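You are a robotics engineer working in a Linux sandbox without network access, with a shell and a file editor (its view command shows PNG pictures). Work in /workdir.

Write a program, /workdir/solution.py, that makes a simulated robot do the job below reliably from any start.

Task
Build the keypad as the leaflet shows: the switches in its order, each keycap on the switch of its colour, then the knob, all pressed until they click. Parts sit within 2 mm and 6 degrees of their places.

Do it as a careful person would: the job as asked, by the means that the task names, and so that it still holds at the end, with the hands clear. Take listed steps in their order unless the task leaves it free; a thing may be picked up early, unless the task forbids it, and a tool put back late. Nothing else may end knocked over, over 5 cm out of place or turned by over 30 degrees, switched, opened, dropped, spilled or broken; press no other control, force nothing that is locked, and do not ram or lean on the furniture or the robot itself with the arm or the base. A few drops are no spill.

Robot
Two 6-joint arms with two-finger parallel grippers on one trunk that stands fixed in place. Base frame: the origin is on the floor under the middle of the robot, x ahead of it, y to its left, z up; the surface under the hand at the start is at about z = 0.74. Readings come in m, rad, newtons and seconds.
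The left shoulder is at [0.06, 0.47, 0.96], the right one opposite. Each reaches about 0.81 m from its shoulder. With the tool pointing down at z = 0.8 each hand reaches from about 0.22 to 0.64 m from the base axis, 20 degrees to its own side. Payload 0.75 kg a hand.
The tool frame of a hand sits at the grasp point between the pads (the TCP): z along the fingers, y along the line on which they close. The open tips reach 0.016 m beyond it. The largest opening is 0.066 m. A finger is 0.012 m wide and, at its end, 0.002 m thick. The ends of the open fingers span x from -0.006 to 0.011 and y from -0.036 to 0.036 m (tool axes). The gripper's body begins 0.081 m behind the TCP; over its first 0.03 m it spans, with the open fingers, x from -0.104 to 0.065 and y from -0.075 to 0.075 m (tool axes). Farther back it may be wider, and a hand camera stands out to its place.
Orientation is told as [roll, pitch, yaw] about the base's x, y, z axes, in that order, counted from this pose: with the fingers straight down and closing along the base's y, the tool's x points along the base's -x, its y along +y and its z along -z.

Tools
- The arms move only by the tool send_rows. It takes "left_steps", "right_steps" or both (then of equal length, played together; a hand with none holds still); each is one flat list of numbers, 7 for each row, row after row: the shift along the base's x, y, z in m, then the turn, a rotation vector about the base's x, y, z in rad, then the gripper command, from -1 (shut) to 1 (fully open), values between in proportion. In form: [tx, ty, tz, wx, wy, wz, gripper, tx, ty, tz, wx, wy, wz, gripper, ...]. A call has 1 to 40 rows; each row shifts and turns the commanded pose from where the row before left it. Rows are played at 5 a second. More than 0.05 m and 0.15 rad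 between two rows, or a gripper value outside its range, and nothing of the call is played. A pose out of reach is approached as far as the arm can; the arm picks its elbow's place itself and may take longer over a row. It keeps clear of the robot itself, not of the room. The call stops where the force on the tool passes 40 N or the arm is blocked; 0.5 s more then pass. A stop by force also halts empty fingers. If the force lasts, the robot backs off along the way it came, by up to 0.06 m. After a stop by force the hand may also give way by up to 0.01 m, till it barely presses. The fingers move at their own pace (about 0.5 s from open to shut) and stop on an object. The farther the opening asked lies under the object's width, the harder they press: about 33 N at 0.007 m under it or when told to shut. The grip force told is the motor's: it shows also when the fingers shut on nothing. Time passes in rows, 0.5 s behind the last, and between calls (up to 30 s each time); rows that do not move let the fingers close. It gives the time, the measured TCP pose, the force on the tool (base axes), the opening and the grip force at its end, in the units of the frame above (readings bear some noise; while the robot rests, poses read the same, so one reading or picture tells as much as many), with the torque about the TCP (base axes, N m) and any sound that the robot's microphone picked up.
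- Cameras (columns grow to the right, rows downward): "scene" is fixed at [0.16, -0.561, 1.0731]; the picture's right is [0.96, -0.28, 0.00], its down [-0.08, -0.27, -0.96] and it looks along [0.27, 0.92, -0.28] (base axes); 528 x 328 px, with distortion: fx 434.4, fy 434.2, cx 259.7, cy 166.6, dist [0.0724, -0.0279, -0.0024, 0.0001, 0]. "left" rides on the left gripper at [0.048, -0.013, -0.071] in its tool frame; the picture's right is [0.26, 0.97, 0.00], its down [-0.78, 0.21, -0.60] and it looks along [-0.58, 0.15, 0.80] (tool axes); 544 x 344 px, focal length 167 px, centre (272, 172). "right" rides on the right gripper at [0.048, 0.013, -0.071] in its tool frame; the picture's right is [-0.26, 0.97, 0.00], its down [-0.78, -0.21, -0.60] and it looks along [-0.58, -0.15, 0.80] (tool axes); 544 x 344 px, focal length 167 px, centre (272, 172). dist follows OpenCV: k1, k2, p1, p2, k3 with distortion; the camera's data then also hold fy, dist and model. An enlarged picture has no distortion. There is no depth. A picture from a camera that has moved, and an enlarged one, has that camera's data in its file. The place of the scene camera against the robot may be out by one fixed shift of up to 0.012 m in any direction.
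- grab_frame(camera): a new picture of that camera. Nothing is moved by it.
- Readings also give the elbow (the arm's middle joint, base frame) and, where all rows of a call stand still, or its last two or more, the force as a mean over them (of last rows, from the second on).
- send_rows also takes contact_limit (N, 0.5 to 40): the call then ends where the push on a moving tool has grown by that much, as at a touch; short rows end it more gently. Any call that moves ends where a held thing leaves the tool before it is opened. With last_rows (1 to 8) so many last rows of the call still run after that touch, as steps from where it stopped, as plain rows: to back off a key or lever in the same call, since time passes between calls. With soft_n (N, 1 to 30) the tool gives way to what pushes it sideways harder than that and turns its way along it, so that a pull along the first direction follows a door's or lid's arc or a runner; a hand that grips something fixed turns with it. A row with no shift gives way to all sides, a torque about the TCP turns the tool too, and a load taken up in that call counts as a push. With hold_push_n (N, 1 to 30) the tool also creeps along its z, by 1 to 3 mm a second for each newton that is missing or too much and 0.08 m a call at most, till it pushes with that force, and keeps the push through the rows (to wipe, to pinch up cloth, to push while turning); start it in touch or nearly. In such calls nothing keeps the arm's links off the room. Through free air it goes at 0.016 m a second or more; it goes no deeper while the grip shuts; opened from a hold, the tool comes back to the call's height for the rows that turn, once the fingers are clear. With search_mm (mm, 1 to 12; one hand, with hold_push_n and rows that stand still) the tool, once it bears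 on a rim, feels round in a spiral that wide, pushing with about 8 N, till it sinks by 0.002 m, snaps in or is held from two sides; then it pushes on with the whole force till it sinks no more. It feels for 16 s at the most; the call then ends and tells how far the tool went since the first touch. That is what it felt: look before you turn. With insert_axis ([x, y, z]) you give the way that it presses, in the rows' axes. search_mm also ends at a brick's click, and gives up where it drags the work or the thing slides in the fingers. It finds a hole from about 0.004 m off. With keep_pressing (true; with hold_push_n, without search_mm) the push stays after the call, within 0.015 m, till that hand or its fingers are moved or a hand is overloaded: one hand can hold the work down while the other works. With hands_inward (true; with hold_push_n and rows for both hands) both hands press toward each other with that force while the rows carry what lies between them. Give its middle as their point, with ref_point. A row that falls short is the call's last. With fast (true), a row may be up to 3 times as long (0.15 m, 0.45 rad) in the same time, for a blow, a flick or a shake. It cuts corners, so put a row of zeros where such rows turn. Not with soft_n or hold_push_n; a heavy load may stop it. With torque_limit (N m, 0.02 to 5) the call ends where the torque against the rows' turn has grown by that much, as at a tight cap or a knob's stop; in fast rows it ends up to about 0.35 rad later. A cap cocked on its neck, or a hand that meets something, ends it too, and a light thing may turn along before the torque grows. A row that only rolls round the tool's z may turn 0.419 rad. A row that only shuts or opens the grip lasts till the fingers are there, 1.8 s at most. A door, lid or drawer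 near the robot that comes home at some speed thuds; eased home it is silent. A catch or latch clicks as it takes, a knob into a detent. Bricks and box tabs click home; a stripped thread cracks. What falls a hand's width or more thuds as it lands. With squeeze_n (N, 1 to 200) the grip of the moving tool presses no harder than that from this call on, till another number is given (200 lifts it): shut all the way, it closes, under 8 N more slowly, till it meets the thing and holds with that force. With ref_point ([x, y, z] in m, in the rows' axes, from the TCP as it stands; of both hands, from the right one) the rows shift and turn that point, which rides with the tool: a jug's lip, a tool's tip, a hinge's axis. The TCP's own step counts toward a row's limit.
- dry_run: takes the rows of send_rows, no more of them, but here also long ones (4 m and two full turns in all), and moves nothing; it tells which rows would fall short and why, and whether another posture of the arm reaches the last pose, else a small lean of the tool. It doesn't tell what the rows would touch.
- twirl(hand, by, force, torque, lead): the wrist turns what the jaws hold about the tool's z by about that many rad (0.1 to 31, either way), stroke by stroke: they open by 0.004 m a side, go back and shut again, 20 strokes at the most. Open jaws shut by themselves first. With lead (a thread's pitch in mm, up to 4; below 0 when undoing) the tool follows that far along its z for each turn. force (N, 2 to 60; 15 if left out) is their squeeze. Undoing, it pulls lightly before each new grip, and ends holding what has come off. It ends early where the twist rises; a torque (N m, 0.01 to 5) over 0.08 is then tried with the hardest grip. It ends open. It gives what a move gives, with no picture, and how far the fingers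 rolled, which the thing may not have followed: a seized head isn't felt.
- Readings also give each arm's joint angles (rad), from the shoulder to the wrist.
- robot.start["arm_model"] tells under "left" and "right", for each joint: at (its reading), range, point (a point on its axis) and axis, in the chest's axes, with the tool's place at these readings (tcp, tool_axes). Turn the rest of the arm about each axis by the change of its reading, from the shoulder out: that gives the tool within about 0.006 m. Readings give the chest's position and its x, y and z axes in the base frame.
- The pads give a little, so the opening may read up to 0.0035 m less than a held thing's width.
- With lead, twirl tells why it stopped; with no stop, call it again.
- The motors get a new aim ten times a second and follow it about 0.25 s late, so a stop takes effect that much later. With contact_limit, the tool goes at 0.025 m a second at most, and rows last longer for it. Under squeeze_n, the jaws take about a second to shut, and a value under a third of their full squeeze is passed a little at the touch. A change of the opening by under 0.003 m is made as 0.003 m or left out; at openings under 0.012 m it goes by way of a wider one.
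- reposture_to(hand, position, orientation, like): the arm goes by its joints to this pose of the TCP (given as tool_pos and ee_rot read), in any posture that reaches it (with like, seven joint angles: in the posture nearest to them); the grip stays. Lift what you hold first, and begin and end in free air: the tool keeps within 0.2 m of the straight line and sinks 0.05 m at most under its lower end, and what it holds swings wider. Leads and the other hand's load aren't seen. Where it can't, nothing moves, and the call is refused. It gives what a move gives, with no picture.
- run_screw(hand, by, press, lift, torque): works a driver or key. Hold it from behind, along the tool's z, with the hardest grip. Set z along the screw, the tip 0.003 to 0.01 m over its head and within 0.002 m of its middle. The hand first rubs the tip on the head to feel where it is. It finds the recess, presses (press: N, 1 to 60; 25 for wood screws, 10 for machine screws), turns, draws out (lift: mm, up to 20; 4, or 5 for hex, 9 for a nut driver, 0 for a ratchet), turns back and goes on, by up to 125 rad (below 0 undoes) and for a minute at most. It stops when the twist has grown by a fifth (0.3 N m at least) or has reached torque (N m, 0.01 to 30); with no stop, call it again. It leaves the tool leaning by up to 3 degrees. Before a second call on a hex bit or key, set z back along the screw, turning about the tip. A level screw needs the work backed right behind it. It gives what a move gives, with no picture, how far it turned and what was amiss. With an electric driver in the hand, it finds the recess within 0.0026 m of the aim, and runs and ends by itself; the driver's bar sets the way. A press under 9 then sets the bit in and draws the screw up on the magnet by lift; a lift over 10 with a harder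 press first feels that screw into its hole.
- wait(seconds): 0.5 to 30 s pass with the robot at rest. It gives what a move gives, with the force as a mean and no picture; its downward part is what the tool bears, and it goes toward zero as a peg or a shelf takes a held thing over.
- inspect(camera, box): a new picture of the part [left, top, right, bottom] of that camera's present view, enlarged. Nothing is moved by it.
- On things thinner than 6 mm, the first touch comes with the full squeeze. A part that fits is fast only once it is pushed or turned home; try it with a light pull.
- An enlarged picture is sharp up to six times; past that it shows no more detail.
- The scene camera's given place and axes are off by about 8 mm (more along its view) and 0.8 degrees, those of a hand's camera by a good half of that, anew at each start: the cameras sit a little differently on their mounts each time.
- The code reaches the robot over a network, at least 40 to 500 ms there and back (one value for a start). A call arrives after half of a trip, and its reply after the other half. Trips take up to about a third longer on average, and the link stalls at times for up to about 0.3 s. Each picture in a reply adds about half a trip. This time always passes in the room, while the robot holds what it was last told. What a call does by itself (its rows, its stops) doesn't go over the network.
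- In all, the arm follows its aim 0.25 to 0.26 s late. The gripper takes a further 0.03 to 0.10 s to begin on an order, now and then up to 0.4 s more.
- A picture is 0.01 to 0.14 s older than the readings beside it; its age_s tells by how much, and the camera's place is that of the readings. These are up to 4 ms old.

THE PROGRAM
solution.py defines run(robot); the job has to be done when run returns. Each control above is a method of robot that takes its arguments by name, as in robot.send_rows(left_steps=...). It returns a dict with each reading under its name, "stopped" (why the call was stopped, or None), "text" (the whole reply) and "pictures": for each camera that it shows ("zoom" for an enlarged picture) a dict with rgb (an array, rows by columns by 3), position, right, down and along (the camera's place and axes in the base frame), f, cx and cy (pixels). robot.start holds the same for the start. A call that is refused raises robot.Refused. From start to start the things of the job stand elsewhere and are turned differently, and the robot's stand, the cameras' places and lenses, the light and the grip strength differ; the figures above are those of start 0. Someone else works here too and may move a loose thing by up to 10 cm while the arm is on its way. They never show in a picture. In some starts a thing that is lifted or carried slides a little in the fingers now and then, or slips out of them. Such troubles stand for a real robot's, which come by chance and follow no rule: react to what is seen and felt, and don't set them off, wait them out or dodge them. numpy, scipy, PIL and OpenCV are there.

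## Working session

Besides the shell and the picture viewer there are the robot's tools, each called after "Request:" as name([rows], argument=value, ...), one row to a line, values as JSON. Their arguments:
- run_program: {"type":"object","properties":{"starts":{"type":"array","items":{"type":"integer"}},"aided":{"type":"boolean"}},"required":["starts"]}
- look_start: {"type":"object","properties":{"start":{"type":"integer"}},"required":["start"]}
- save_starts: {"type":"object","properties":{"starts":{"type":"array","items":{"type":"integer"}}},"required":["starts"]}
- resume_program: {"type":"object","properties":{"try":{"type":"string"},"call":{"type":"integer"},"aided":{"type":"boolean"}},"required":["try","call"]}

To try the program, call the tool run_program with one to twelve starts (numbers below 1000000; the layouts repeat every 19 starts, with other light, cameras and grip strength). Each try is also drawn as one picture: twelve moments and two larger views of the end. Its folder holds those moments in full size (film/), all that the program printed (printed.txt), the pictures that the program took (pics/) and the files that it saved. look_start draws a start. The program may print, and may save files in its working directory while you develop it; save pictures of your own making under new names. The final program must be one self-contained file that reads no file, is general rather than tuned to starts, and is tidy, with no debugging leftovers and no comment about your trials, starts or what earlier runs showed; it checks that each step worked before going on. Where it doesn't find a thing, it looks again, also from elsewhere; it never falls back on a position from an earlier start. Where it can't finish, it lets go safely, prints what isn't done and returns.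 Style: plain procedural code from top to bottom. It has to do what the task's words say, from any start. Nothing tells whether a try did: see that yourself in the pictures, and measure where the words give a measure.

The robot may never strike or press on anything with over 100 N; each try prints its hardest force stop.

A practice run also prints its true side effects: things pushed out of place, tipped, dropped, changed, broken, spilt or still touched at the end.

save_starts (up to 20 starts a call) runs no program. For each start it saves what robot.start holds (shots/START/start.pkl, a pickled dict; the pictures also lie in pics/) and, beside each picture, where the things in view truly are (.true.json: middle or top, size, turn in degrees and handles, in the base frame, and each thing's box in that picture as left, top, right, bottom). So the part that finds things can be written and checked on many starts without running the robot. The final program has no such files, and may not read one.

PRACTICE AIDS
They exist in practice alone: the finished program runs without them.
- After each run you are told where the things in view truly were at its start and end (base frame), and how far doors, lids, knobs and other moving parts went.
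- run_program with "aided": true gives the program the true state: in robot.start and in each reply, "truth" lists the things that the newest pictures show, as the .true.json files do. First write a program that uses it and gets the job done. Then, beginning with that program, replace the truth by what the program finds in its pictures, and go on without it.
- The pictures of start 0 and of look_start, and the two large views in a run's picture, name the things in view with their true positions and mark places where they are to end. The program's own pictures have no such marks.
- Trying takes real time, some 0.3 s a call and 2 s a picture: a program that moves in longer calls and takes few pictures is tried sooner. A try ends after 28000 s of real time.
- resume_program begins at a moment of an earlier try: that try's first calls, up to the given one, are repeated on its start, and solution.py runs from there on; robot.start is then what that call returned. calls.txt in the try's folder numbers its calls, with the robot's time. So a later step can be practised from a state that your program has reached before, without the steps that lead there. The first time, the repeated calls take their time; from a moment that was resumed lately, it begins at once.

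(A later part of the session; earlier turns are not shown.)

Request:
run_program(starts=[0], aided=true)

```text
start 0: the program ran to its end; ended at 2 s after 11 calls; force stops 0; side effects: none; picture: runs/003_start0/film.png
truly, at the start (base frame, m): keypad case middle [0.396, 0.113, 0.756], turned -94.0 degrees; green key switch middle [0.438, 0.294, 0.748], turned -66.0 degrees; green keycap middle [0.453, 0.225, 0.746], turned -94.0 degrees; red key switch middle [0.333, 0.227, 0.748], turned 85.0 degrees; red keycap middle [0.308, 0.415, 0.746], turned -62.0 degrees; white key switch middle [0.465, 0.118, 0.748], turned 155.0 degrees; white keycap middle [0.523, 0.367, 0.746], turned -74.0 degrees; blue key switch middle [0.385, 0.219, 0.748], turned 118.0 degrees; blue keycap middle [0.335, 0.294, 0.746], turned 16.0 degrees; yellow key switch middle [0.469, -0.069, 0.748], turned -143.0 degrees; yellow keycap middle [0.285, 0.26, 0.746], turned 0.0 degrees; keypad knob middle [0.476, 0.178, 0.748], turned 121.0 degrees; keypad leaflet middle [0.711, 0.221, 0.873], turned -78.0 degrees
truly, at the end (base frame, m): keypad case middle [0.396, 0.113, 0.756], turned -94.0 degrees; green key switch middle [0.438, 0.294, 0.748], turned -66.0 degrees; green keycap middle [0.453, 0.225, 0.746], turned -94.0 degrees; red key switch middle [0.333, 0.227, 0.748], turned 85.0 degrees; red keycap middle [0.308, 0.415, 0.746], turned -62.0 degrees; white key switch middle [0.465, 0.118, 0.748], turned 155.0 degrees; white keycap middle [0.523, 0.367, 0.746], turned -74.0 degrees; blue key switch middle [0.385, 0.219, 0.748], turned 118.0 degrees; blue keycap middle [0.335, 0.294, 0.746], turned 16.0 degrees; yellow key switch middle [0.469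, -0.069, 0.748], turned -143.0 degrees; yellow keycap middle [0.285, 0.26, 0.746], turned 0.0 degrees; keypad knob middle [0.476, 0.178, 0.748], turned 121.0 degrees; keypad leaflet middle [0.711, 0.221, 0.873], turned -78.0 degrees
re reaches the last pose from here)
dict_keys(['stopped', 'text', 'left hand would fall short', 'truth', 'pictures'])
left hand would fall short: row 1 (row 1: the arm is stretched; short by 0.312 m and 0.0 rad; no clear posture reaches the last pose from here)
{'stopped': None, 'text': 'left hand would fall short: row 1 (row 1: the arm is stretched; short by 0.312 m and 0.0 rad; no clear posture reaches the last pose from here)', 'left hand would fall short': 'row 1 (row 1: the arm is stretched; short by 0.312 m and 0.0 rad; no clear posture reaches the last pose from here)', 'truth': [{'name': 'keypad case', 'centre': [0.396, 0.113, 0.756], 'size': [0.152, 0.052, 0.032], 'yaw': -94.0, 'tilt': 0, 'foot_top_z': [0.74, 0.772]}, {'name': 'green key switch', 'centre': [0.438, 0.294, 0.748], 'size': [0.016, 0.016, 0.015], 'yaw': -66.0, 'tilt': 0, 'foot_top_z': [0.74, 0.755]}, {'name': 'green keycap', 'centre': [0.453, 0.225, 0.746], 'size': [0.018, 0.018, 0.012], 'yaw': -94.0, 'tilt': 0, 'foot_top_z': [0.74, 0.751]}, {'name': 'red key switch', 'centre': [0.333, 0.227, 0.748], 'size': [0.016, 0.016, 0.015], 'yaw': 85.0, 'tilt': 0, 'foot_top_z': [0.74, 0.755]}, {'name': 'red keycap', 'centre': [0.308, 0.415, 0.746], 'size': [0.018, 0.018, 0.012], 'yaw': -62.0, 'tilt': 0, 'foot_top_z': [0.74, 0.751]}, {'name': 'white key switch', 'centre': [0.465, 0.118, 0.748], 'size': [0.016, 0.016, 0.015], 'yaw': 155.0, 'tilt': 0, 'foot_top_z': [0.74, 0.755]}, {'name': 'white keycap', 'centre': [0.523, 0.367, 0.746], 'size': [0.018, 0.018, 0.012], 'yaw': -74.0,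 'tilt': 0, 'foot_top_z': [0.74, 0.751]}, {'name': 'blue key switch', 'centre': [0.385, 0.219, 0.748], 'size': [0.016, 0.016, 0.015], 'yaw': 118.0, 'tilt': 0, 'foot_top_z': [0.74, 0.755]}, {'name': 'blue keycap', 'centre': [0.335, 0.294, 0.746], 'size': [0.018, 0.018, 0.012], 'yaw': 16.0, 'tilt': 0, 'foot_top_z': [0.74, 0.751]}, {'name': 'yellow key switch', 'centre': [0.469, -0.069, 0.748], 'size': [0.016, 0.016, 0.015], 'yaw': -143.0, 'tilt': 0, 'foot_top_z': [0.74, 0.755]}, {'name': 'yellow keycap', 'centre': [0.285, 0.26, 0.746], 'size': [0.018, 0.018, 0.012], 'yaw': 0.0, 'tilt': 0, 'foot_top_z': [0.74, 0.751]}, {'name': 'keypad knob', 'centre': [0.476, 0.178, 0.748], 'size': [0.022, 0.022, 0.016], 'yaw': 121.0, 'tilt': 0, 'foot_top_z': [0.74, 0.756]}, {'name': 'keypad leaflet', 'centre': [0.711, 0.221, 0.873], 'size': [0.42, 0.193, 0.265], 'yaw': -78.0, 'tilt': 0, 'foot_top_z': [0.74, 1.005]}]}
['Refused', 'start']
```

```bash
cd /workdir; ls -R runs/003_start0 | head -60; cut -c1-700 runs/003_start0/printed.txt | head -70; cat runs/003_start0/calls.txt
```

```text
runs/003_start0:
calls.txt
film
film.png
pics
printed.txt
solution.py
z_caps.png
z_case.png
z_case_r.png
z_l.png
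z_leaf.png
z_lfull.png
z_ysw.png

runs/003_start0/film:
00_0s.png
01_0s.png
02_0s.png
03_0s.png
04_0s.png
05_0s.png
06_2s.png
07_2s.png
08_2s.png
09_2s.png
10_2s.png
11_2s.png

runs/003_start0/pics:
000_left.json
000_left.png
000_right.json
000_right.png
000_scene.json
000_scene.png
001_zoom.json
001_zoom.png
002_zoom.json
002_zoom.png
003_zoom.json
003_zoom.png
004_zoom.json
004_zoom.png
005_zoom.json
005_zoom.png
006_zoom.json
006_zoom.png
007_zoom.json
007_zoom.png
008_left.json
008_left.png
z_leaf 1.74 times; it has an f, cx and cy of its own {'position': array([ 0.16  , -0.561 ,  1.0731]), 'right': array([ 0.9606, -0.2781,  0.    ]), 'down': array([-0.0768, -0.2653, -0.9611]), 'along': array([ 0.2673,  0.9232, -0.2762]), 'f': 754.1, 'cx': 69.0, 'cy': 183.7, 'age_s': 0.045, 'rgb': (328, 528, 3)} ['stopped', 'text', '1.74 times; it has an f, cx and cy of its own', 'truth', 'pictures'] 0.40918827056884766
z_case 5.06 times; it has an f, cx and cy of its own {'position': array([ 0.16  , -0.561 ,  1.0731]), 'right': array([ 0.9606, -0.2781,  0.    ]), 'down': array([-0.0768, -0.2653, -0.9611]), 'along': array([ 0.2673,  0.9232, -0.2762]), 'f': 2198.5, 'cx': 141.1, 'cy': -143.7, 'age_s': 0.052, 'rgb': (328, 528, 3)} ['stopped', 'text', '5.06 times; it has an f, cx and cy of its own', 'truth', 'pictures'] 0.3811826705932617
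z_ysw 7.34 times; it has an f, cx and cy of its own {'position': array([ 0.16  , -0.561 ,  1.0731]), 'right': array([ 0.9606, -0.2781,  0.    ]), 'down': array([-0.0768, -0.2653, -0.9611]), 'along': array([ 0.2673,  0.9232, -0.2762]), 'f': 3188.8, 'cx': -521.0, 'cy': -645.0, 'age_s': 0.049, 'rgb': (328, 528, 3)} ['stopped', 'text', '7.34 times; it has an f, cx and cy of its own', 'truth', 'pictures'] 0.3639681339263916
z_caps 6.99 times; it has an f, cx and cy of its own {'position': array([ 0.16  , -0.561 ,  1.0731]), 'right': array([ 0.9606, -0.2781,  0.    ]), 'down': array([-0.0768, -0.2653, -0.9611]), 'along': array([ 0.2673,  0.9232, -0.2762]), 'f': 3035.7, 'cx': 575.7, 'cy': -58.7, 'age_s': 0.045, 'rgb': (328, 528, 3)} ['stopped', 'text', '6.99 times; it has an f, cx and cy of its own', 'truth', 'pictures'] 0.37720155715942383
z_case_r 4.30 times; it has an f, cx and cy of its own {'position': array([0.3035, 0.0051, 1.0227]), 'right': array([ 0.2484,  0.9683, -0.0229]), 'down': array([ 0.7841, -0.1872,  0.5917]), 'along': array([ 0.5687, -0.1649, -0.8058]), 'f': 719.8, 'cx': -106.4, 'cy': 481.6, 'age_s': 0.031, 'rgb': (344, 544, 3)} ['stopped', 'text', '4.30 times; it has an f, cx and cy of its own', 'truth', 'pictures'] 0.3526628017425537
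z_l 4.53 times; it has an f, cx and cy of its own {'position': array([0.3756, 0.3532, 1.0609]), 'right': array([-0.2547,  0.967 ,  0.0106]), 'down': array([0.7882, 0.2013, 0.5816]), 'along': array([ 0.5602,  0.1565, -0.8134]), 'f': 758.9, 'cx': 870.4, 'cy': 611.7, 'age_s': 0.041, 'rgb': (344, 544, 3)} ['stopped', 'text', '4.53 times; it has an f, cx and cy of its own', 'truth', 'pictures'] 0.34601473808288574
z_lfull 1.00 times; it has an f, cx and cy of its own {'position': array([0.3756, 0.3532, 1.0609]), 'right': array([-0.2547,  0.967 ,  0.0106]), 'down': array([0.7882, 0.2013, 0.5816]), 'along': array([ 0.5603,  0.1565, -0.8134]), 'f': 167.4, 'cx': 272.0, 'cy': 172.0, 'age_s': 0.048, 'rgb': (344, 544, 3)} ['stopped', 'text', '1.00 times; it has an f, cx and cy of its own', 'truth', 'pictures'] 0.3710780143737793
taken
time: 1.9
left_tool_pos: [0.4222, 0.3663, 0.9894]
left_ee_rot: [0.005, 0.021, 0.0]
left_wrist_force: [-0.9, 0.1, -0.7]
left_mean force: [-1.15, -0.01, -0.42]
left_wrist_torque: [0.0, -0.06, 0.03]
left_grip_width: 0.066
left_gripper_force: 0.2
left_joint angles: [0.279, 0.096, 0.0, 1.688, 0.002, 1.381, 0.278]
left_elbow: [0.1449, 0.4459, 1.2532]
right_tool_pos: [0.3504, -0.0084, 0.9503]
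right_ee_rot: [-0.021, 0.012, 0.009]
right_wrist_force: [-1.6, -2.5, 0.0]
right_mean force: [-0.97, -1.47, -0.35]
right_wrist_torque: [0.07, 0.03, 0.01]
right_grip_width: 0.066
right_gripper_force: 0.1
right_joint angles: [1.009, 0.764, 0.0, 0.757, 0.0, 1.644, 1.0]
right_elbow: [0.1932, -0.258, 1.135]
left joints allow a turn about the tool's z of: [3.316, -2.793]
chest position: [0.0, 0.0001, 0.9598]
chest axes: [[1.0, 0.0, 0.0], [0.0, 1.0, 0.0], [0.0, 0.0, 1.0]]
dict_keys(['stopped', 'text', 'time', 'left_tool_pos', 'left_ee_rot', 'left_wrist_force', 'left_mean force', 'left_wrist_torque', 'left_grip_width', 'left_gripper_force', 'left_joint angles', 'left_elbow', 'right_tool_pos', 'right_ee_rot', 'right_wrist_force', 'right_mean force', 'right_wrist_torque', 'right_grip_width', 'right_gripper_force', 'right_joint angles', 'right_elbow', "left joints allow a turn about the tool's z of", 'chest position', 'chest axes', 'truth', 'pictures']) dict_keys([])
left hand would fall short: row 1 (row 1: the arm would meet the other arm; short by 0.157 m and 0.0 rad; no clear posture reaches the last pose from here)
dict_keys(['stopped', 'text', 'left hand would fall short', 'truth', 'pictures'])
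left hand would fall short: row 1 (row 1: the arm is stretched; short by 0.312 m and 0.0 rad; no clear posture reaches the last pose from here)
{'stopped': None, 'text': 'left hand would fall short: row 1 (row 1: the arm is stretched; short by 0.312 m and 0.0 rad; no clear posture reaches the last pose from here)', 'left hand would fall short': 'row 1 (row 1: the arm is stretched; short by 0.312 m and 0.0 rad; no clear posture reaches the last pose from here)', 'truth': [{'name': 'keypad case', 'centre': [0.396, 0.113, 0.756], 'size': [0.152, 0.052, 0.032], 'yaw': -94.0, 'tilt': 0, 'foot_top_z': [0.74, 0.772]}, {'name': 'green key switch', 'centre': [0.438, 0.294, 0.748], 'size': [0.016, 0.016, 0.015], 'yaw': -66.0, 'tilt': 0, 'foot_top_z': [0.74, 0.755]}, {'name': 'green keycap', 'centre': [0.453, 0.225, 0.746], 'size': [0.018, 0.0
['Refused', 'start']
1 0.1 s inspect
2 0.2 s inspect
3 0.3 s inspect
4 0.5 s inspect
5 0.6 s inspect
6 0.7 s inspect
7 0.9 s inspect
8 1.0 s grab_frame
9 1.9 s send_rows
10 1.9 s dry_run
11 2.0 s dry_run
```

```bash
cd /workdir; cat > tile.py <<'E'
import sys, cv2, numpy as np
# usage: tile.py out cols scale files...
out,cols,sc=sys.argv[1],int(sys.argv[2]),float(sys.argv[3])
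ims=[]
for f in sys.argv[4:]:
    im=cv2.imread(f); im=cv2.resize(im,None,fx=sc,fy=sc,interpolation=cv2.INTER_CUBIC if sc>1 else cv2.INTER_AREA)
    cv2.putText(im,f.split('/')[-1][:-4],(3,14),0,0.5,(255,0,255),1); ims.append(im)
H=max(i.shape[0] for i in ims); W=max(i.shape[1] for i in ims)
rows=(len(ims)+cols-1)//cols
c=np.zeros((H*rows,W*cols,3),np.uint8)
for k,i in enumerate(ims): c[k//cols*H:k//cols*H+i.shape[0],k%cols*W:k%cols*W+i.shape[1]]=i
cv2.imwrite(out,c)
E
python3 tile.py tmp/a.png 2 1.5 runs/003_start0/z_{leaf,case,ysw,caps,case_r,l}.png
```

```text
(no output)
```

View /workdir/tmp/a.png

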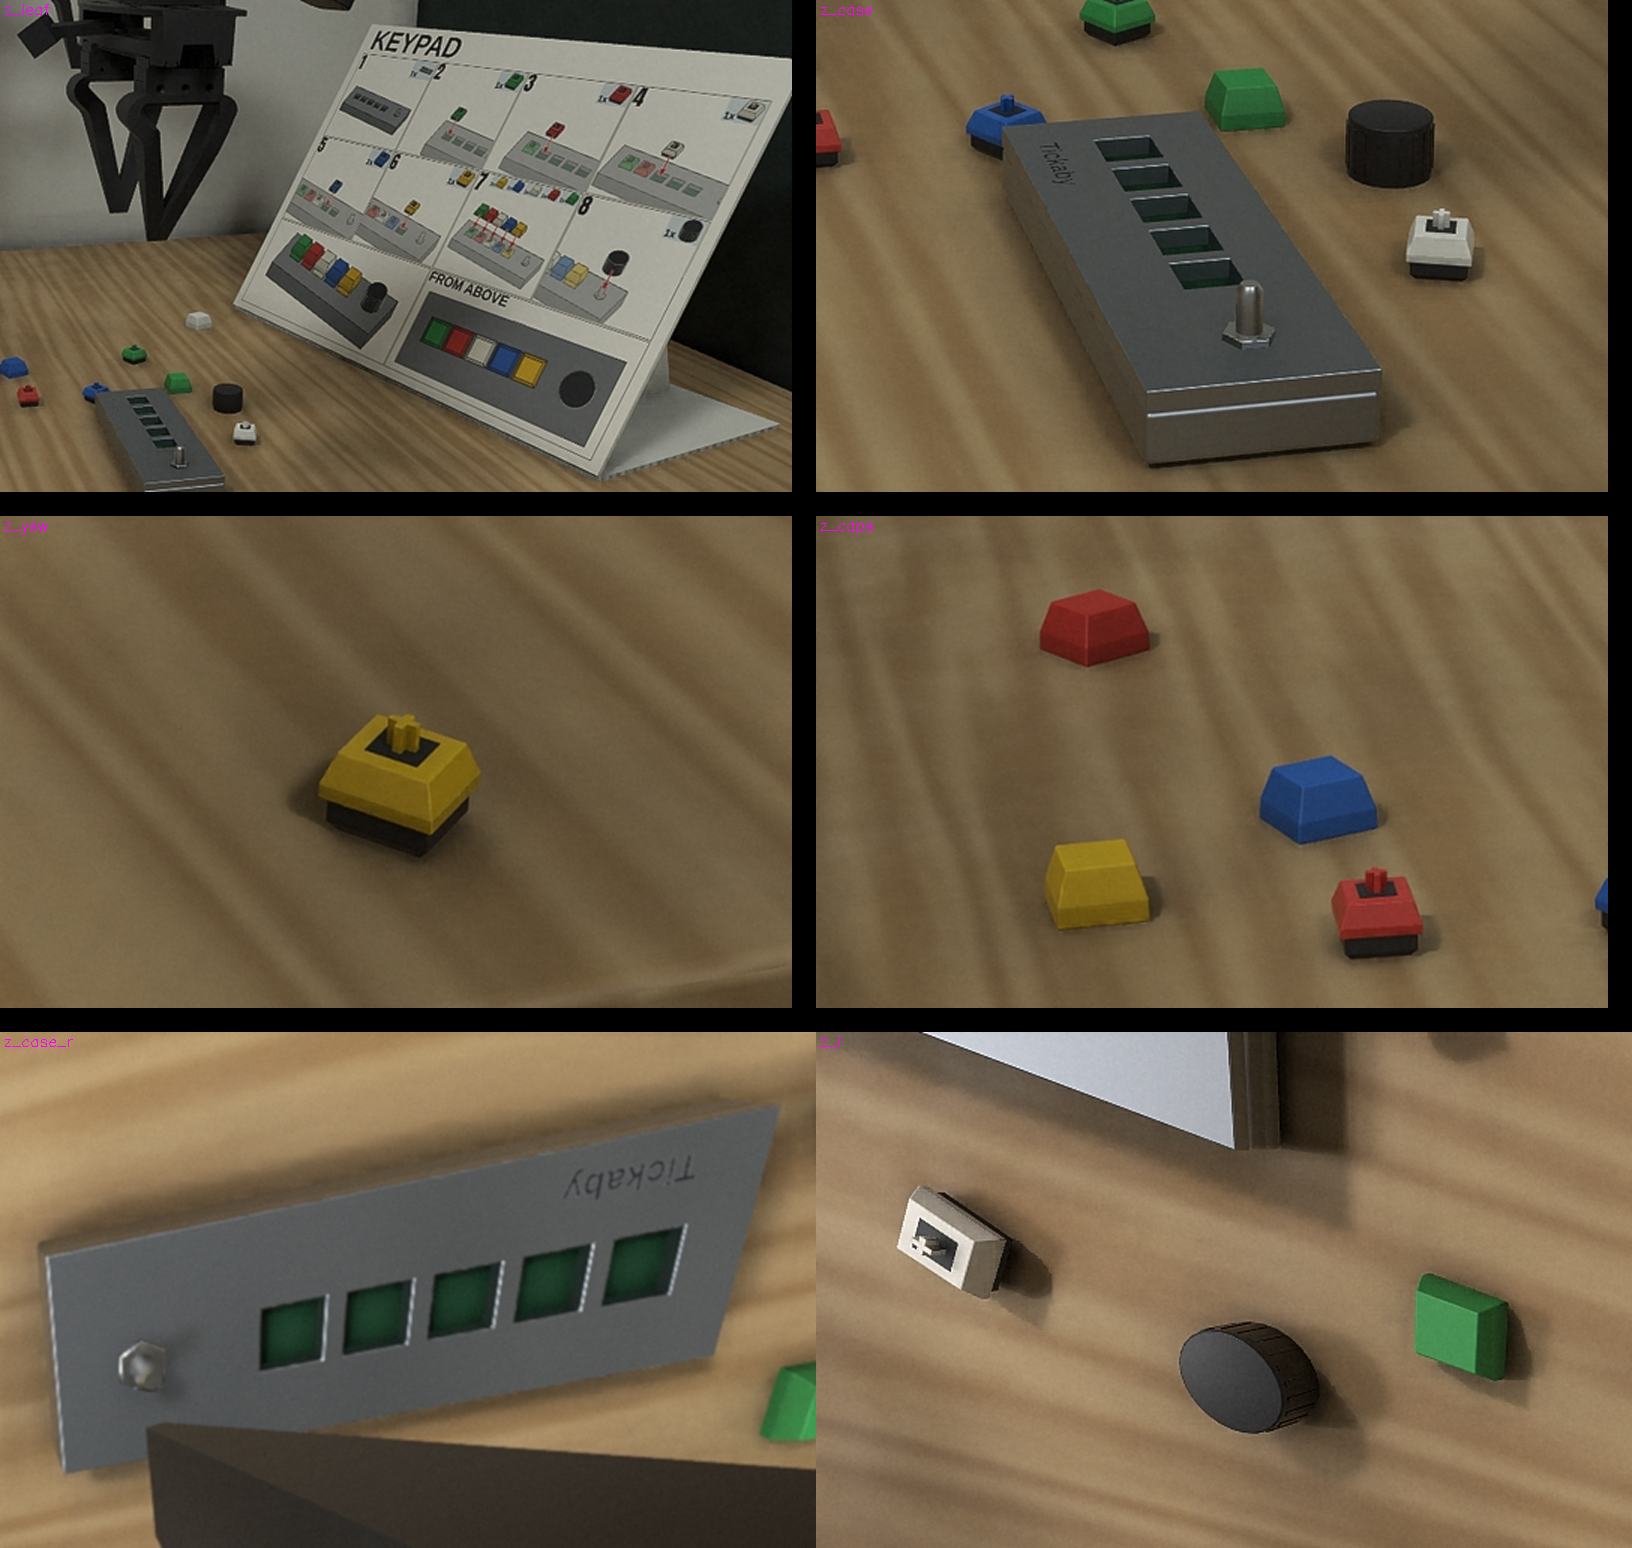

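```bash
cd /workdir; cat > reach.py <<'E'
import json, numpy as np
def truth(s):
    th={}
    for cam in ['scene','left','right']:
        for t in json.load(open(f'shots/{s}/pics/000_{cam}.true.json'))['things']: th[t['name']]=t
    return th
if __name__=='__main__':
  for s in range(19):
    th=truth(s); c=th['keypad case']; a=np.radians(c['yaw']); u=np.array([np.cos(a),np.sin(a)])
    L=np.array([.06,.47]); R=np.array([.06,-.47])
    ends=[np.array(c['centre'][:2])+u*k for k in(-.052,.024,.056)]
    print(s,'case L',[round(float(np.linalg.norm(e-L)),3) for e in ends],'R',[round(float(np.linalg.norm(e-R)),3) for e in ends],'yaw',c['yaw'])
    o=[]
    for n,t in th.items():
        if 'case' in n or 'leaf' in n: continue
        p=np.array(t['centre'][:2]); dl,dr=np.linalg.norm(p-L),np.linalg.norm(p-R)
        main=dl if s not in(13,17) else dr
        if main>0.58: o.append(f"{n[:3]+n[-3:]} L{dl:.3f} R{dr:.3f}")
    print('     ',' | '.join(o))
    P=np.array([t['centre'][:2] for n,t in th.items() if not('case' in n or 'leaf' in n)])
    D=np.linalg.norm(P[:,None]-P[None],axis=2)+np.eye(len(P))
    v=np.array([-u[1],u[0]]); q=P-c['centre'][:2]; dc=np.hypot(np.maximum(abs(q@u)-.076,0),np.maximum(abs(q@v)-.026,0))
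    print('      min gap',D.min().round(3),'to case',dc.min().round(3))
E
python3 reach.py
```

```text
0 case L [0.457, 0.507, 0.53] R [0.72, 0.651, 0.623] yaw -94.0
      yeltch L0.677 R0.573
      min gap 0.052 to case 0.029
1 case L [0.558, 0.493, 0.467] R [0.793, 0.754, 0.74] yaw 177.0
      whitch L0.689 R0.488 | whicap L0.605 R0.602 | yeltch L0.593 R0.569 | yelcap L0.649 R0.683
      min gap 0.038 to case 0.044
2 case L [0.564, 0.601, 0.619] R [0.819, 0.757, 0.731] yaw -94.0
      gretch L0.658 R0.886 | whitch L0.758 R0.614 | whicap L0.630 R0.943 | blutch L0.617 R0.591 | yeltch L0.643 R0.483 | yelcap L0.707 R0.695
      min gap 0.071 to case 0.038
3 case L [0.552, 0.499, 0.479] R [0.583, 0.652, 0.682] yaw 82.0
      gretch L0.634 R0.785 | redtch L0.687 R0.591 | redcap L0.600 R0.808 | blutch L0.609 R0.736 | yeltch L0.657 R0.449
      min gap 0.044 to case 0.076
4 case L [0.515, 0.446, 0.418] R [0.487, 0.56, 0.591] yaw 87.0
      
      min gap 0.044 to case 0.038
5 case L [0.617, 0.579, 0.566] R [0.673, 0.613, 0.589] yaw -167.0
      grecap L0.725 R0.624 | blutch L0.598 R0.479 | yeltch L0.669 R0.592 | yelcap L0.720 R0.744
      min gap 0.052 to case 0.042
6 case L [0.466, 0.419, 0.402] R [0.733, 0.69, 0.673] yaw -172.0
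      yelcap L0.642 R0.618
      min gap 0.043 to case 0.041
7 case L [0.552, 0.58, 0.594] R [0.712, 0.638, 0.607] yaw -113.0
      whitch L0.669 R0.588 | blutch L0.722 R0.521
      min gap 0.04 to case 0.043
8 case L [0.476, 0.412, 0.386] R [0.679, 0.668, 0.665] yaw 163.0
      gretch L0.632 R0.558 | redtch L0.633 R0.732 | yeltch L0.715 R0.545
      min gap 0.047 to case 0.034
9 case L [0.53, 0.472, 0.449] R [0.793, 0.748, 0.73] yaw -175.0
      gretch L0.650 R0.674 | grecap L0.592 R0.578 | redtch L0.674 R0.511 | whitch L0.588 R0.498
      min gap 0.059 to case 0.041
10 case L [0.553, 0.489, 0.463] R [0.795, 0.832, 0.85] yaw 117.0
      redtch L0.596 R0.479 | yeltch L0.687 R0.642 | yelcap L0.616 R0.845
      min gap 0.039 to case 0.044
11 case L [0.518, 0.568, 0.591] R [0.853, 0.801, 0.78] yaw -78.0
      redtch L0.733 R0.665 | yelcap L0.690 R0.676
      min gap 0.046 to case 0.034
12 case L [0.581, 0.545, 0.532] R [0.577, 0.531, 0.514] yaw -176.0
      whitch L0.646 R0.531 | yeltch L0.747 R0.649 | keynob L0.635 R0.642
      min gap 0.052 to case 0.044
13 case L [0.686, 0.687, 0.69] R [0.437, 0.509, 0.54] yaw 28.0
      redcap L0.556 R0.586 | whitch L0.656 R0.641
      min gap 0.057 to case 0.06
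14 case L [0.527, 0.456, 0.427] R [0.696, 0.736, 0.754] yaw 118.0
      
      min gap 0.046 to case 0.044
15 case L [0.514, 0.568, 0.593] R [0.697, 0.634, 0.609] yaw -90.0
      grecap L0.663 R0.659 | whicap L0.585 R0.467 | keynob L0.592 R0.717
      min gap 0.041 to case 0.042
16 case L [0.592, 0.54, 0.519] R [0.705, 0.658, 0.639] yaw -178.0
      redtch L0.602 R0.570
      min gap 0.05 to case 0.032
17 case L [0.68, 0.712, 0.727] R [0.558, 0.485, 0.454] yaw -122.0
      gretch L0.603 R0.668 | redtch L0.851 R0.618 | yeltch L0.560 R0.615 | yelcap L0.646 R0.625 | keynob L0.716 R0.695
      min gap 0.041 to case 0.041
18 case L [0.597, 0.54, 0.517] R [0.745, 0.698, 0.68] yaw -179.0
      whitch L0.591 R0.507 | yelcap L0.613 R0.567
      min gap 0.051 to case 0.034
```

View /workdir/runs/003_start0/film.png

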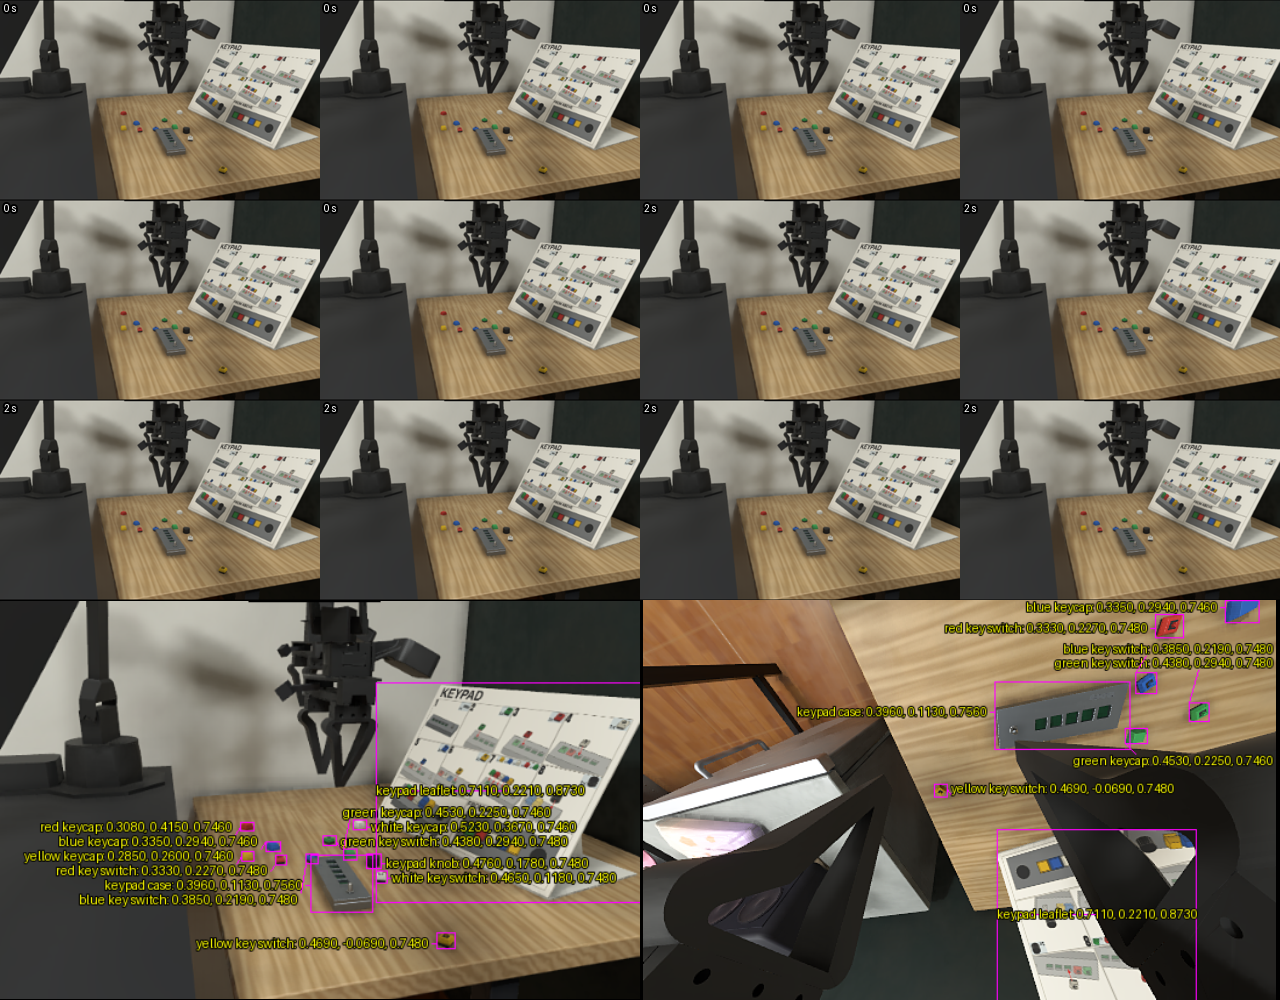

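```bash
cd /workdir; cat > devlib.py <<'E'
import numpy as np, cv2, pickle, time
from scipy.spatial.transform import Rotation as Rot
R0=np.diag([-1.,1,-1])
def rot_of(rpy): return Rot.from_euler('xyz',rpy).as_matrix()@R0
def pose(r,h): return np.array(r[h+'_tool_pos']), rot_of(r[h+'_ee_rot'])
def rows_between(p0,Ra,p1,Rb,g,step=0.03,astep=0.12):
    d=p1-p0; w=Rot.from_matrix(Rb@Ra.T).as_rotvec()
    n=max(1,int(np.ceil(max(np.linalg.norm(d)/step,np.linalg.norm(w)/astep))))
    return [list(d/n)+list(w/n)+[g]]*n
def flat(rows): return [float(v) for r in rows for v in r]
def save(name,obj): pickle.dump(obj,open(name+'.pkl','wb'))
E
cat > solution.py <<'E'
import sys; sys.path.insert(0,'/workdir')
from devlib import *
np.set_printoptions(precision=4,suppress=True,linewidth=200)
def run(robot):
    log=[]
    h='left'
    st={'r':robot.start}
    p,R=pose(robot.start,h); cmd=[p.copy(),R.copy()]
    def send(rows,tag='',**kw):
        t=time.time()
        r=robot.send_rows(**{h+'_steps':flat(rows)},**kw)
        for row in rows:
            cmd[0]=cmd[0]+np.array(row[:3]); cmd[1]=Rot.from_rotvec(row[3:6]).as_matrix()@cmd[1]
        p,R=pose(r,h); st['r']=r
        print(tag,'t',r['time'],'cmd',cmd[0],'err mm',((p-cmd[0])*1000).round(1),'deg',np.degrees(Rot.from_matrix(R@cmd[1].T).as_rotvec()).round(2),'q',r[h+'_joint angles'],'F',r[h+'_wrist_force'],r['stopped'],round(time.time()-t,2))
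        log.append(dict(tag=tag,cmd=(cmd[0].copy(),cmd[1].copy()),r={k:v for k,v in r.items() if k!='truth'}))
        return r
    def goto(p,R,g=1,tag='goto'): return send(rows_between(cmd[0],cmd[1],np.array(p),R,g),tag)
    def z(box,name,cam=h):
        r=robot.inspect(camera=cam,box=box); p=r['pictures']['zoom']
        cv2.imwrite(name+'.png',p['rgb'][:,:,::-1]); log.append(dict(tag=name,pic=p))
    goto([0.396,0.16,0.83],rot_of([0,0,0]))
    z([0,0,544,344],'a_full')
    Z=[0,0,0,0,0,0,1]
    send([Z],'zero'); send([Z]*5,'zero5')
    for ax in range(3):
        for sgn in (1,-1):
            for k in range(7):
                row=list(Z); row[ax]=0.001*sgn*(1 if k<4 else 2)
                send([row],f'ax{ax}{sgn:+d}')
    for k in range(3):
        r=robot.wait(seconds=2); print('wait',r['left_tool_pos'])
    save('log',log)
E
```

```text
(no output)
```

Request:
run_program(starts=[0])

```text
start 0: the program ran to its end; ended at 46 s after 49 calls; force stops 0; side effects: none; picture: runs/004_start0/film.png
truly, at the start (base frame, m): keypad case middle [0.396, 0.113, 0.756], turned -94.0 degrees; green key switch middle [0.438, 0.294, 0.748], turned -66.0 degrees; green keycap middle [0.453, 0.225, 0.746], turned -94.0 degrees; red key switch middle [0.333, 0.227, 0.748], turned 85.0 degrees; red keycap middle [0.308, 0.415, 0.746], turned -62.0 degrees; white key switch middle [0.465, 0.118, 0.748], turned 155.0 degrees; white keycap middle [0.523, 0.367, 0.746], turned -74.0 degrees; blue key switch middle [0.385, 0.219, 0.748], turned 118.0 degrees; blue keycap middle [0.335, 0.294, 0.746], turned 16.0 degrees; yellow key switch middle [0.469, -0.069, 0.748], turned -143.0 degrees; yellow keycap middle [0.285, 0.26, 0.746], turned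 0.0 degrees; keypad knob middle [0.476, 0.178, 0.748], turned 121.0 degrees; keypad leaflet middle [0.711, 0.221, 0.873], turned -78.0 degrees
truly, at the end (base frame, m): keypad case middle [0.396, 0.113, 0.756], turned -94.0 degrees; green key switch middle [0.438, 0.294, 0.748], turned -66.0 degrees; green keycap middle [0.453, 0.225, 0.746], turned -94.0 degrees; red key switch middle [0.333, 0.227, 0.748], turned 85.0 degrees; red keycap middle [0.308, 0.415, 0.746], turned -62.0 degrees; white key switch middle [0.465, 0.118, 0.748], turned 155.0 degrees; white keycap middle [0.523, 0.367, 0.746], turned -74.0 degrees; blue key switch middle [0.385, 0.219, 0.748], turned 118.0 degrees; blue keycap middle [0.335, 0.294, 0.746], turned 16.0 degrees; yellow key switch middle [0.469, -0.069, 0.748], turned -143.0 degrees; yellow keycap middle [0.285, 0.26, 0.746], turned 0.0 degrees; keypad knob middle [0.476, 0.178, 0.748], turned 121.0 degrees; keypad leaflet middle [0.711, 0.221, 0.873], turned -78.0 degrees
deg [ 0.8   0.17 -0.  ] q [0.74, 0.522, 0.0, 1.625, -0.009, 1.005, 0.744] F [-2.7, 3.0, -0.2] None 0.44
ax2+1 t 27.9 cmd [0.396 0.16  0.831] err mm [-1.7  6.6 -3.4] deg [ 0.69  0.11 -0.  ] q [0.74, 0.522, 0.0, 1.621, -0.009, 1.007, 0.744] F [-4.7, 3.6, -0.3] None 0.39
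ax2+1 t 28.7 cmd [0.396 0.16  0.832] err mm [-1.6  6.7 -3.8] deg [ 0.8   0.17 -0.  ] q [0.74, 0.522, 0.0, 1.62, -0.009, 1.012, 0.744] F [-3.5, 2.5, -0.5] None 0.57
ax2+1 t 29.5 cmd [0.396 0.16  0.833] err mm [-1.8  6.7 -4.7] deg [ 0.8   0.17 -0.  ] q [0.74, 0.522, 0.0, 1.62, -0.009, 1.014, 0.744] F [-2.4, 4.0, -0.8] None 0.41
ax2+1 t 30.3 cmd [0.396 0.16  0.834] err mm [-2.1  6.9 -5.5] deg [ 0.92  0.29 -0.12] q [0.74, 0.522, 0.0, 1.618, -0.009, 1.016, 0.744] F [-2.2, 2.6, -0.6] None 0.53
ax2+1 t 31.1 cmd [0.396 0.16  0.836] err mm [-2.   6.9 -6. ] deg [ 1.15  0.52 -0.06] q [0.74, 0.522, 0.0, 1.613, -0.009, 1.025, 0.744] F [-2.1, 2.2, -0.5] None 0.45
ax2+1 t 31.9 cmd [0.396 0.16  0.838] err mm [-2.4  7.2 -7.8] deg [ 1.2   0.57 -0.06] q [0.742, 0.522, 0.0, 1.613, -0.009, 1.028, 0.744] F [-1.6, 0.9, -3.3] None 0.46
ax2+1 t 32.7 cmd [0.396 0.16  0.84 ] err mm [-3.1  7.6 -9.6] deg [ 1.32  0.69 -0.12] q [0.742, 0.522, 0.0, 1.613, -0.009, 1.033, 0.744] F [0.7, -0.5, -3.0] None 0.46
ax2-1 t 33.5 cmd [0.396 0.16  0.839] err mm [-3.   7.5 -8.3] deg [ 1.32  0.69 -0.12] q [0.742, 0.522, 0.0, 1.611, -0.009, 1.033, 0.744] F [-1.2, 1.7, -2.2] None 0.4
ax2-1 t 34.3 cmd [0.396 0.16  0.838] err mm [-2.5  6.8 -7.2] deg [ 1.09  0.63 -0.12] q [0.742, 0.522, 0.0, 1.611, -0.009, 1.03, 0.744] F [1.0, -0.7, -1.4] None 0.54
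ax2-1 t 35.1 cmd [0.396 0.16  0.837] err mm [-2.1  6.3 -6.1] deg [ 0.97  0.4  -0.12] q [0.742, 0.522, 0.0, 1.611, -0.009, 1.026, 0.744] F [0.3, 1.5, -1.4] None 0.41
ax2-1 t 35.9 cmd [0.396 0.16  0.836] err mm [-1.4  5.9 -5. ] deg [ 0.92  0.34 -0.12] q [0.742, 0.522, 0.0, 1.611, -0.009, 1.025, 0.744] F [0.7, 1.2, -1.4] None 0.39
ax2-1 t 36.6 cmd [0.396 0.16  0.834] err mm [-1.   5.3 -2.8] deg [ 0.69  0.11 -0.12] q [0.742, 0.522, 0.0, 1.611, -0.009, 1.019, 0.744] F [0.6, 0.8, -0.1] None 0.4
ax2-1 t 37.5 cmd [0.396 0.16  0.832] err mm [-0.2  4.4 -1.1] deg [ 0.52 -0.12 -0.11] q [0.742, 0.522, 0.0, 1.611, -0.009, 1.014, 0.744] F [-0.2, 1.7, 0.6] None 0.41
ax2-1 t 38.3 cmd [0.396 0.16  0.83 ] err mm [0.6 3.5 0.9] deg [ 0.29 -0.4  -0.11] q [0.742, 0.522, 0.0, 1.611, -0.009, 1.009, 0.744] F [-1.0, 1.7, 1.3] None 0.41
wait [0.3965, 0.1634, 0.8307]
wait [0.3964, 0.1634, 0.8305]
wait [0.3962, 0.1634, 0.8307]
```

```bash
cd /workdir; head -32 runs/004_start0/printed.txt | cut -c1-190; ps aux | head -20
```

```text
goto t 2.4 cmd [0.396 0.16  0.83 ] err mm [-3.9  5.   0.1] deg [0.4  0.   0.11] q [0.745, 0.515, 0.0, 1.627, -0.007, 1.005, 0.75] F [-4.0, 4.3, 1.5] None 1.34
zero t 3.3 cmd [0.396 0.16  0.83 ] err mm [-2.5  3.9 -0.4] deg [ 0.4  -0.11  0.11] q [0.745, 0.52, 0.0, 1.62, -0.009, 1.005, 0.75] F [-4.7, 5.0, 1.6] None 0.49
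zero5 t 4.9 cmd [0.396 0.16  0.83 ] err mm [-2.3  3.7 -0.3] deg [ 0.4  -0.17  0.  ] q [0.745, 0.52, 0.0, 1.62, -0.009, 1.005, 0.75] F [-3.7, 3.1, 0.8] None 0.88
ax0+1 t 5.7 cmd [0.397 0.16  0.83 ] err mm [-3.4  3.8 -0.3] deg [ 0.52 -0.11  0.  ] q [0.745, 0.52, 0.0, 1.618, -0.009, 1.007, 0.75] F [-4.9, 4.3, 0.5] None 0.53
ax0+1 t 6.5 cmd [0.398 0.16  0.83 ] err mm [-3.9  3.1 -0.8] deg [ 0.52 -0.11  0.  ] q [0.745, 0.524, 0.0, 1.614, -0.009, 1.009, 0.75] F [-4.5, 3.8, 1.0] None 0.62
ax0+1 t 7.3 cmd [0.399 0.16  0.83 ] err mm [-4.2  2.7 -0.9] deg [ 0.52 -0.11  0.  ] q [0.745, 0.525, 0.0, 1.611, -0.009, 1.011, 0.749] F [-5.1, 2.6, -1.0] None 0.4
ax0+1 t 8.1 cmd [0.4  0.16 0.83] err mm [-4.8  2.4 -0.8] deg [ 0.52 -0.12 -0.11] q [0.745, 0.527, 0.0, 1.607, -0.009, 1.011, 0.747] F [-5.5, 4.0, 1.2] None 0.39
ax0+1 t 8.8 cmd [0.402 0.16  0.83 ] err mm [-4.7  1.  -0.5] deg [ 0.46 -0.06 -0.17] q [0.745, 0.532, 0.0, 1.595, -0.009, 1.018, 0.744] F [-3.7, 4.3, 0.7] None 0.39
ax0+1 t 9.6 cmd [0.404 0.16  0.83 ] err mm [-5.5  1.2  0. ] deg [ 0.46 -0.06 -0.17] q [0.744, 0.536, 0.0, 1.59, -0.009, 1.021, 0.742] F [-4.9, 4.3, 1.1] None 0.38
ax0+1 t 10.4 cmd [0.406 0.16  0.83 ] err mm [-5.5  2.   0.2] deg [ 0.46 -0.06 -0.17] q [0.738, 0.536, 0.0, 1.587, -0.009, 1.023, 0.738] F [-5.5, 4.8, 1.1] None 0.39
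ax0-1 t 11.2 cmd [0.405 0.16  0.83 ] err mm [-4.3  1.9  0.3] deg [ 0.46 -0.06 -0.17] q [0.738, 0.538, 0.0, 1.587, -0.009, 1.023, 0.738] F [-4.2, 3.2, 1.0] None 0.4
ax0-1 t 12.0 cmd [0.404 0.16  0.83 ] err mm [-3.2  1.9  0.3] deg [ 0.46 -0.06 -0.17] q [0.738, 0.538, 0.0, 1.587, -0.009, 1.023, 0.738] F [-4.2, 2.6, 0.5] None 0.55
ax0-1 t 12.8 cmd [0.403 0.16  0.83 ] err mm [-2.   1.8  0.3] deg [ 0.4  -0.17 -0.17] q [0.738, 0.538, 0.0, 1.587, -0.009, 1.023, 0.738] F [-2.4, 1.5, 1.3] None 0.41
ax0-1 t 13.7 cmd [0.402 0.16  0.83 ] err mm [-0.9  1.7  0.3] deg [ 0.4  -0.17 -0.17] q [0.738, 0.538, 0.0, 1.585, -0.009, 1.021, 0.738] F [-0.9, 2.2, 0.6] None 0.38
ax0-1 t 14.4 cmd [0.4  0.16 0.83] err mm [ 0.9  1.8 -0.6] deg [ 0.34 -0.29 -0.17] q [0.738, 0.538, 0.0, 1.588, -0.009, 1.016, 0.738] F [2.6, -2.0, 1.2] None 0.4
ax0-1 t 15.2 cmd [0.398 0.16  0.83 ] err mm [ 1.1  3.5 -3. ] deg [ 0.52 -0.11 -0.06] q [0.738, 0.538, 0.0, 1.599, -0.009, 1.012, 0.74] F [4.2, -3.1, -0.4] None 0.4
ax0-1 t 16.0 cmd [0.396 0.16  0.83 ] err mm [ 0.6  4.4 -5.6] deg [ 0.69  0.11 -0.  ] q [0.74, 0.538, 0.0, 1.607, -0.009, 1.007, 0.744] F [4.6, -3.9, -1.1] None 0.48
ax1+1 t 16.8 cmd [0.396 0.161 0.83 ] err mm [ 0.5  3.4 -5.6] deg [ 0.69  0.11 -0.  ] q [0.74, 0.538, 0.0, 1.609, -0.009, 1.007, 0.744] F [5.5, -3.6, -0.4] None 0.42
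ax1+1 t 17.6 cmd [0.396 0.162 0.83 ] err mm [ 0.1  2.7 -5.8] deg [ 0.69  0.23 -0.  ] q [0.74, 0.538, 0.0, 1.609, -0.009, 1.007, 0.744] F [4.6, -3.1, -1.3] None 0.53
ax1+1 t 18.4 cmd [0.396 0.163 0.83 ] err mm [-1.   2.5 -6.9] deg [ 0.8   0.29 -0.  ] q [0.74, 0.536, 0.0, 1.614, -0.009, 1.005, 0.744] F [5.1, -4.7, -2.7] None 0.42
ax1+1 t 19.2 cmd [0.396 0.164 0.83 ] err mm [-1.4  1.9 -7.3] deg [ 0.92  0.29 -0.  ] q [0.74, 0.536, 0.0, 1.616, -0.009, 1.004, 0.744] F [4.6, -3.6, -2.0] None 0.45
ax1+1 t 20.0 cmd [0.396 0.166 0.83 ] err mm [-2.4  0.9 -6.8] deg [ 0.92  0.29 -0.  ] q [0.74, 0.532, 0.0, 1.623, -0.009, 1.004, 0.744] F [3.7, -6.0, -2.5] None 0.44
ax1+1 t 20.8 cmd [0.396 0.168 0.83 ] err mm [-3.3 -0.  -7.1] deg [ 0.92  0.29 -0.17] q [0.74, 0.529, 0.0, 1.63, -0.009, 0.998, 0.74] F [4.6, -5.7, -2.6] None 0.43
ax1+1 t 21.6 cmd [0.396 0.17  0.83 ] err mm [-3.9  0.9 -7.7] deg [ 0.92  0.4  -0.23] q [0.737, 0.524, 0.0, 1.641, -0.009, 0.993, 0.737] F [4.6, -5.1, -3.0] None 0.42
ax1-1 t 22.4 cmd [0.396 0.169 0.83 ] err mm [-4.   2.1 -7.7] deg [ 0.92  0.4  -0.23] q [0.737, 0.524, 0.0, 1.642, -0.009, 0.993, 0.737] F [4.7, -3.8, -2.7] None 0.39
ax1-1 t 23.2 cmd [0.396 0.168 0.83 ] err mm [-4.1  3.3 -7.6] deg [ 1.03  0.4  -0.23] q [0.737, 0.524, 0.0, 1.642, -0.009, 0.995, 0.737] F [1.3, -1.2, -2.3] None 0.53
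ax1-1 t 24.0 cmd [0.396 0.167 0.83 ] err mm [-4.1  4.3 -7.5] deg [ 1.03  0.4  -0.23] q [0.737, 0.524, 0.0, 1.642, -0.009, 0.995, 0.737] F [0.4, -1.5, -3.1] None 0.41
ax1-1 t 24.8 cmd [0.396 0.166 0.83 ] err mm [-4.5  5.4 -7.3] deg [ 1.03  0.51 -0.23] q [0.737, 0.524, 0.0, 1.642, -0.009, 0.997, 0.737] F [0.0, 0.4, -2.4] None 0.46
ax1-1 t 25.6 cmd [0.396 0.164 0.83 ] err mm [-4.4  7.3 -6.8] deg [ 1.09  0.51 -0.12] q [0.737, 0.522, 0.0, 1.639, -0.009, 0.998, 0.738] F [-1.6, 2.5, -2.0] None 0.42
ax1-1 t 26.4 cmd [0.396 0.162 0.83 ] err mm [-2.9  6.9 -4.8] deg [ 0.92  0.29 -0.  ] q [0.738, 0.522, 0.0, 1.632, -0.009, 1.002, 0.742] F [-3.1, 3.7, -0.6] None 0.4
ax1-1 t 27.1 cmd [0.396 0.16  0.83 ] err mm [-2.1  7.2 -3.1] deg [ 0.8   0.17 -0.  ] q [0.74, 0.522, 0.0, 1.625, -0.009, 1.005, 0.744] F [-2.7, 3.0, -0.2] None 0.44
ax2+1 t 27.9 cmd [0.396 0.16  0.831] err mm [-1.7  6.6 -3.4] deg [ 0.69  0.11 -0.  ] q [0.74, 0.522, 0.0, 1.621, -0.009, 1.007, 0.744] F [-4.7, 3.6, -0.3] None 0.39
USER       PID %CPU %MEM    VSZ   RSS TTY      STAT START   TIME COMMAND
root         1  0.6  0.3  65668 13228 ?        S<Ll 01:51   0:03 /process_api --firecracker-init --addr 0.0.0.0:2024 --max-ws-buffer-size 32768 --block-local-connections --log-vsock-port 5002 --control-vsock-port 5001 --listen-vsock-port 2024 --tcp-readiness-only --auth-required
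root         2  0.0  0.0      0     0 ?        S    01:51   0:00 [kthreadd]
root         3  0.0  0.0      0     0 ?        S    01:51   0:00 [pool_workqueue_release]
root         4  0.0  0.0      0     0 ?        I<   01:51   0:00 [kworker/R-rcu_gp]
root         5  0.0  0.0      0     0 ?        I<   01:51   0:00 [kworker/R-sync_wq]
root         6  0.0  0.0      0     0 ?        I<   01:51   0:00 [kworker/R-kvfree_rcu_reclaim]
root         7  0.0  0.0      0     0 ?        I<   01:51   0:00 [kworker/R-slub_flushwq]
root         8  0.0  0.0      0     0 ?        I<   01:51   0:00 [kworker/R-netns]
root        10  0.0  0.0      0     0 ?        I<   01:51   0:00 [kworker/0:0H-kblockd]
root        11  0.0  0.0      0     0 ?        I    01:51   0:00 [kworker/0:1-virtio_vsock]
root        12  0.0  0.0      0     0 ?        I    01:51   0:00 [kworker/u8:0-ext4-rsv-conversion]
root        13  0.0  0.0      0     0 ?        I<   01:51   0:00 [kworker/R-mm_percpu_wq]
root        14  0.0  0.0      0     0 ?        S    01:51   0:00 [ksoftirqd/0]
root        15  0.0  0.0      0     0 ?        I    01:51   0:00 [rcu_preempt]
root        16  0.0  0.0      0     0 ?        S    01:51   0:00 [rcu_exp_par_gp_kthread_worker/0]
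root        17  0.0  0.0      0     0 ?        S    01:51   0:00 [rcu_exp_gp_kthread_worker]
root        18  0.0  0.0      0     0 ?        S    01:51   0:00 [migration/0]
root        19  0.0  0.0      0     0 ?        I<   01:51   0:00 [kworker/R-vmap_drain]
root        20  0.0  0.0      0     0 ?        I<   01:51   0:00 [kworker/R-vmap_drain_helpers]
```

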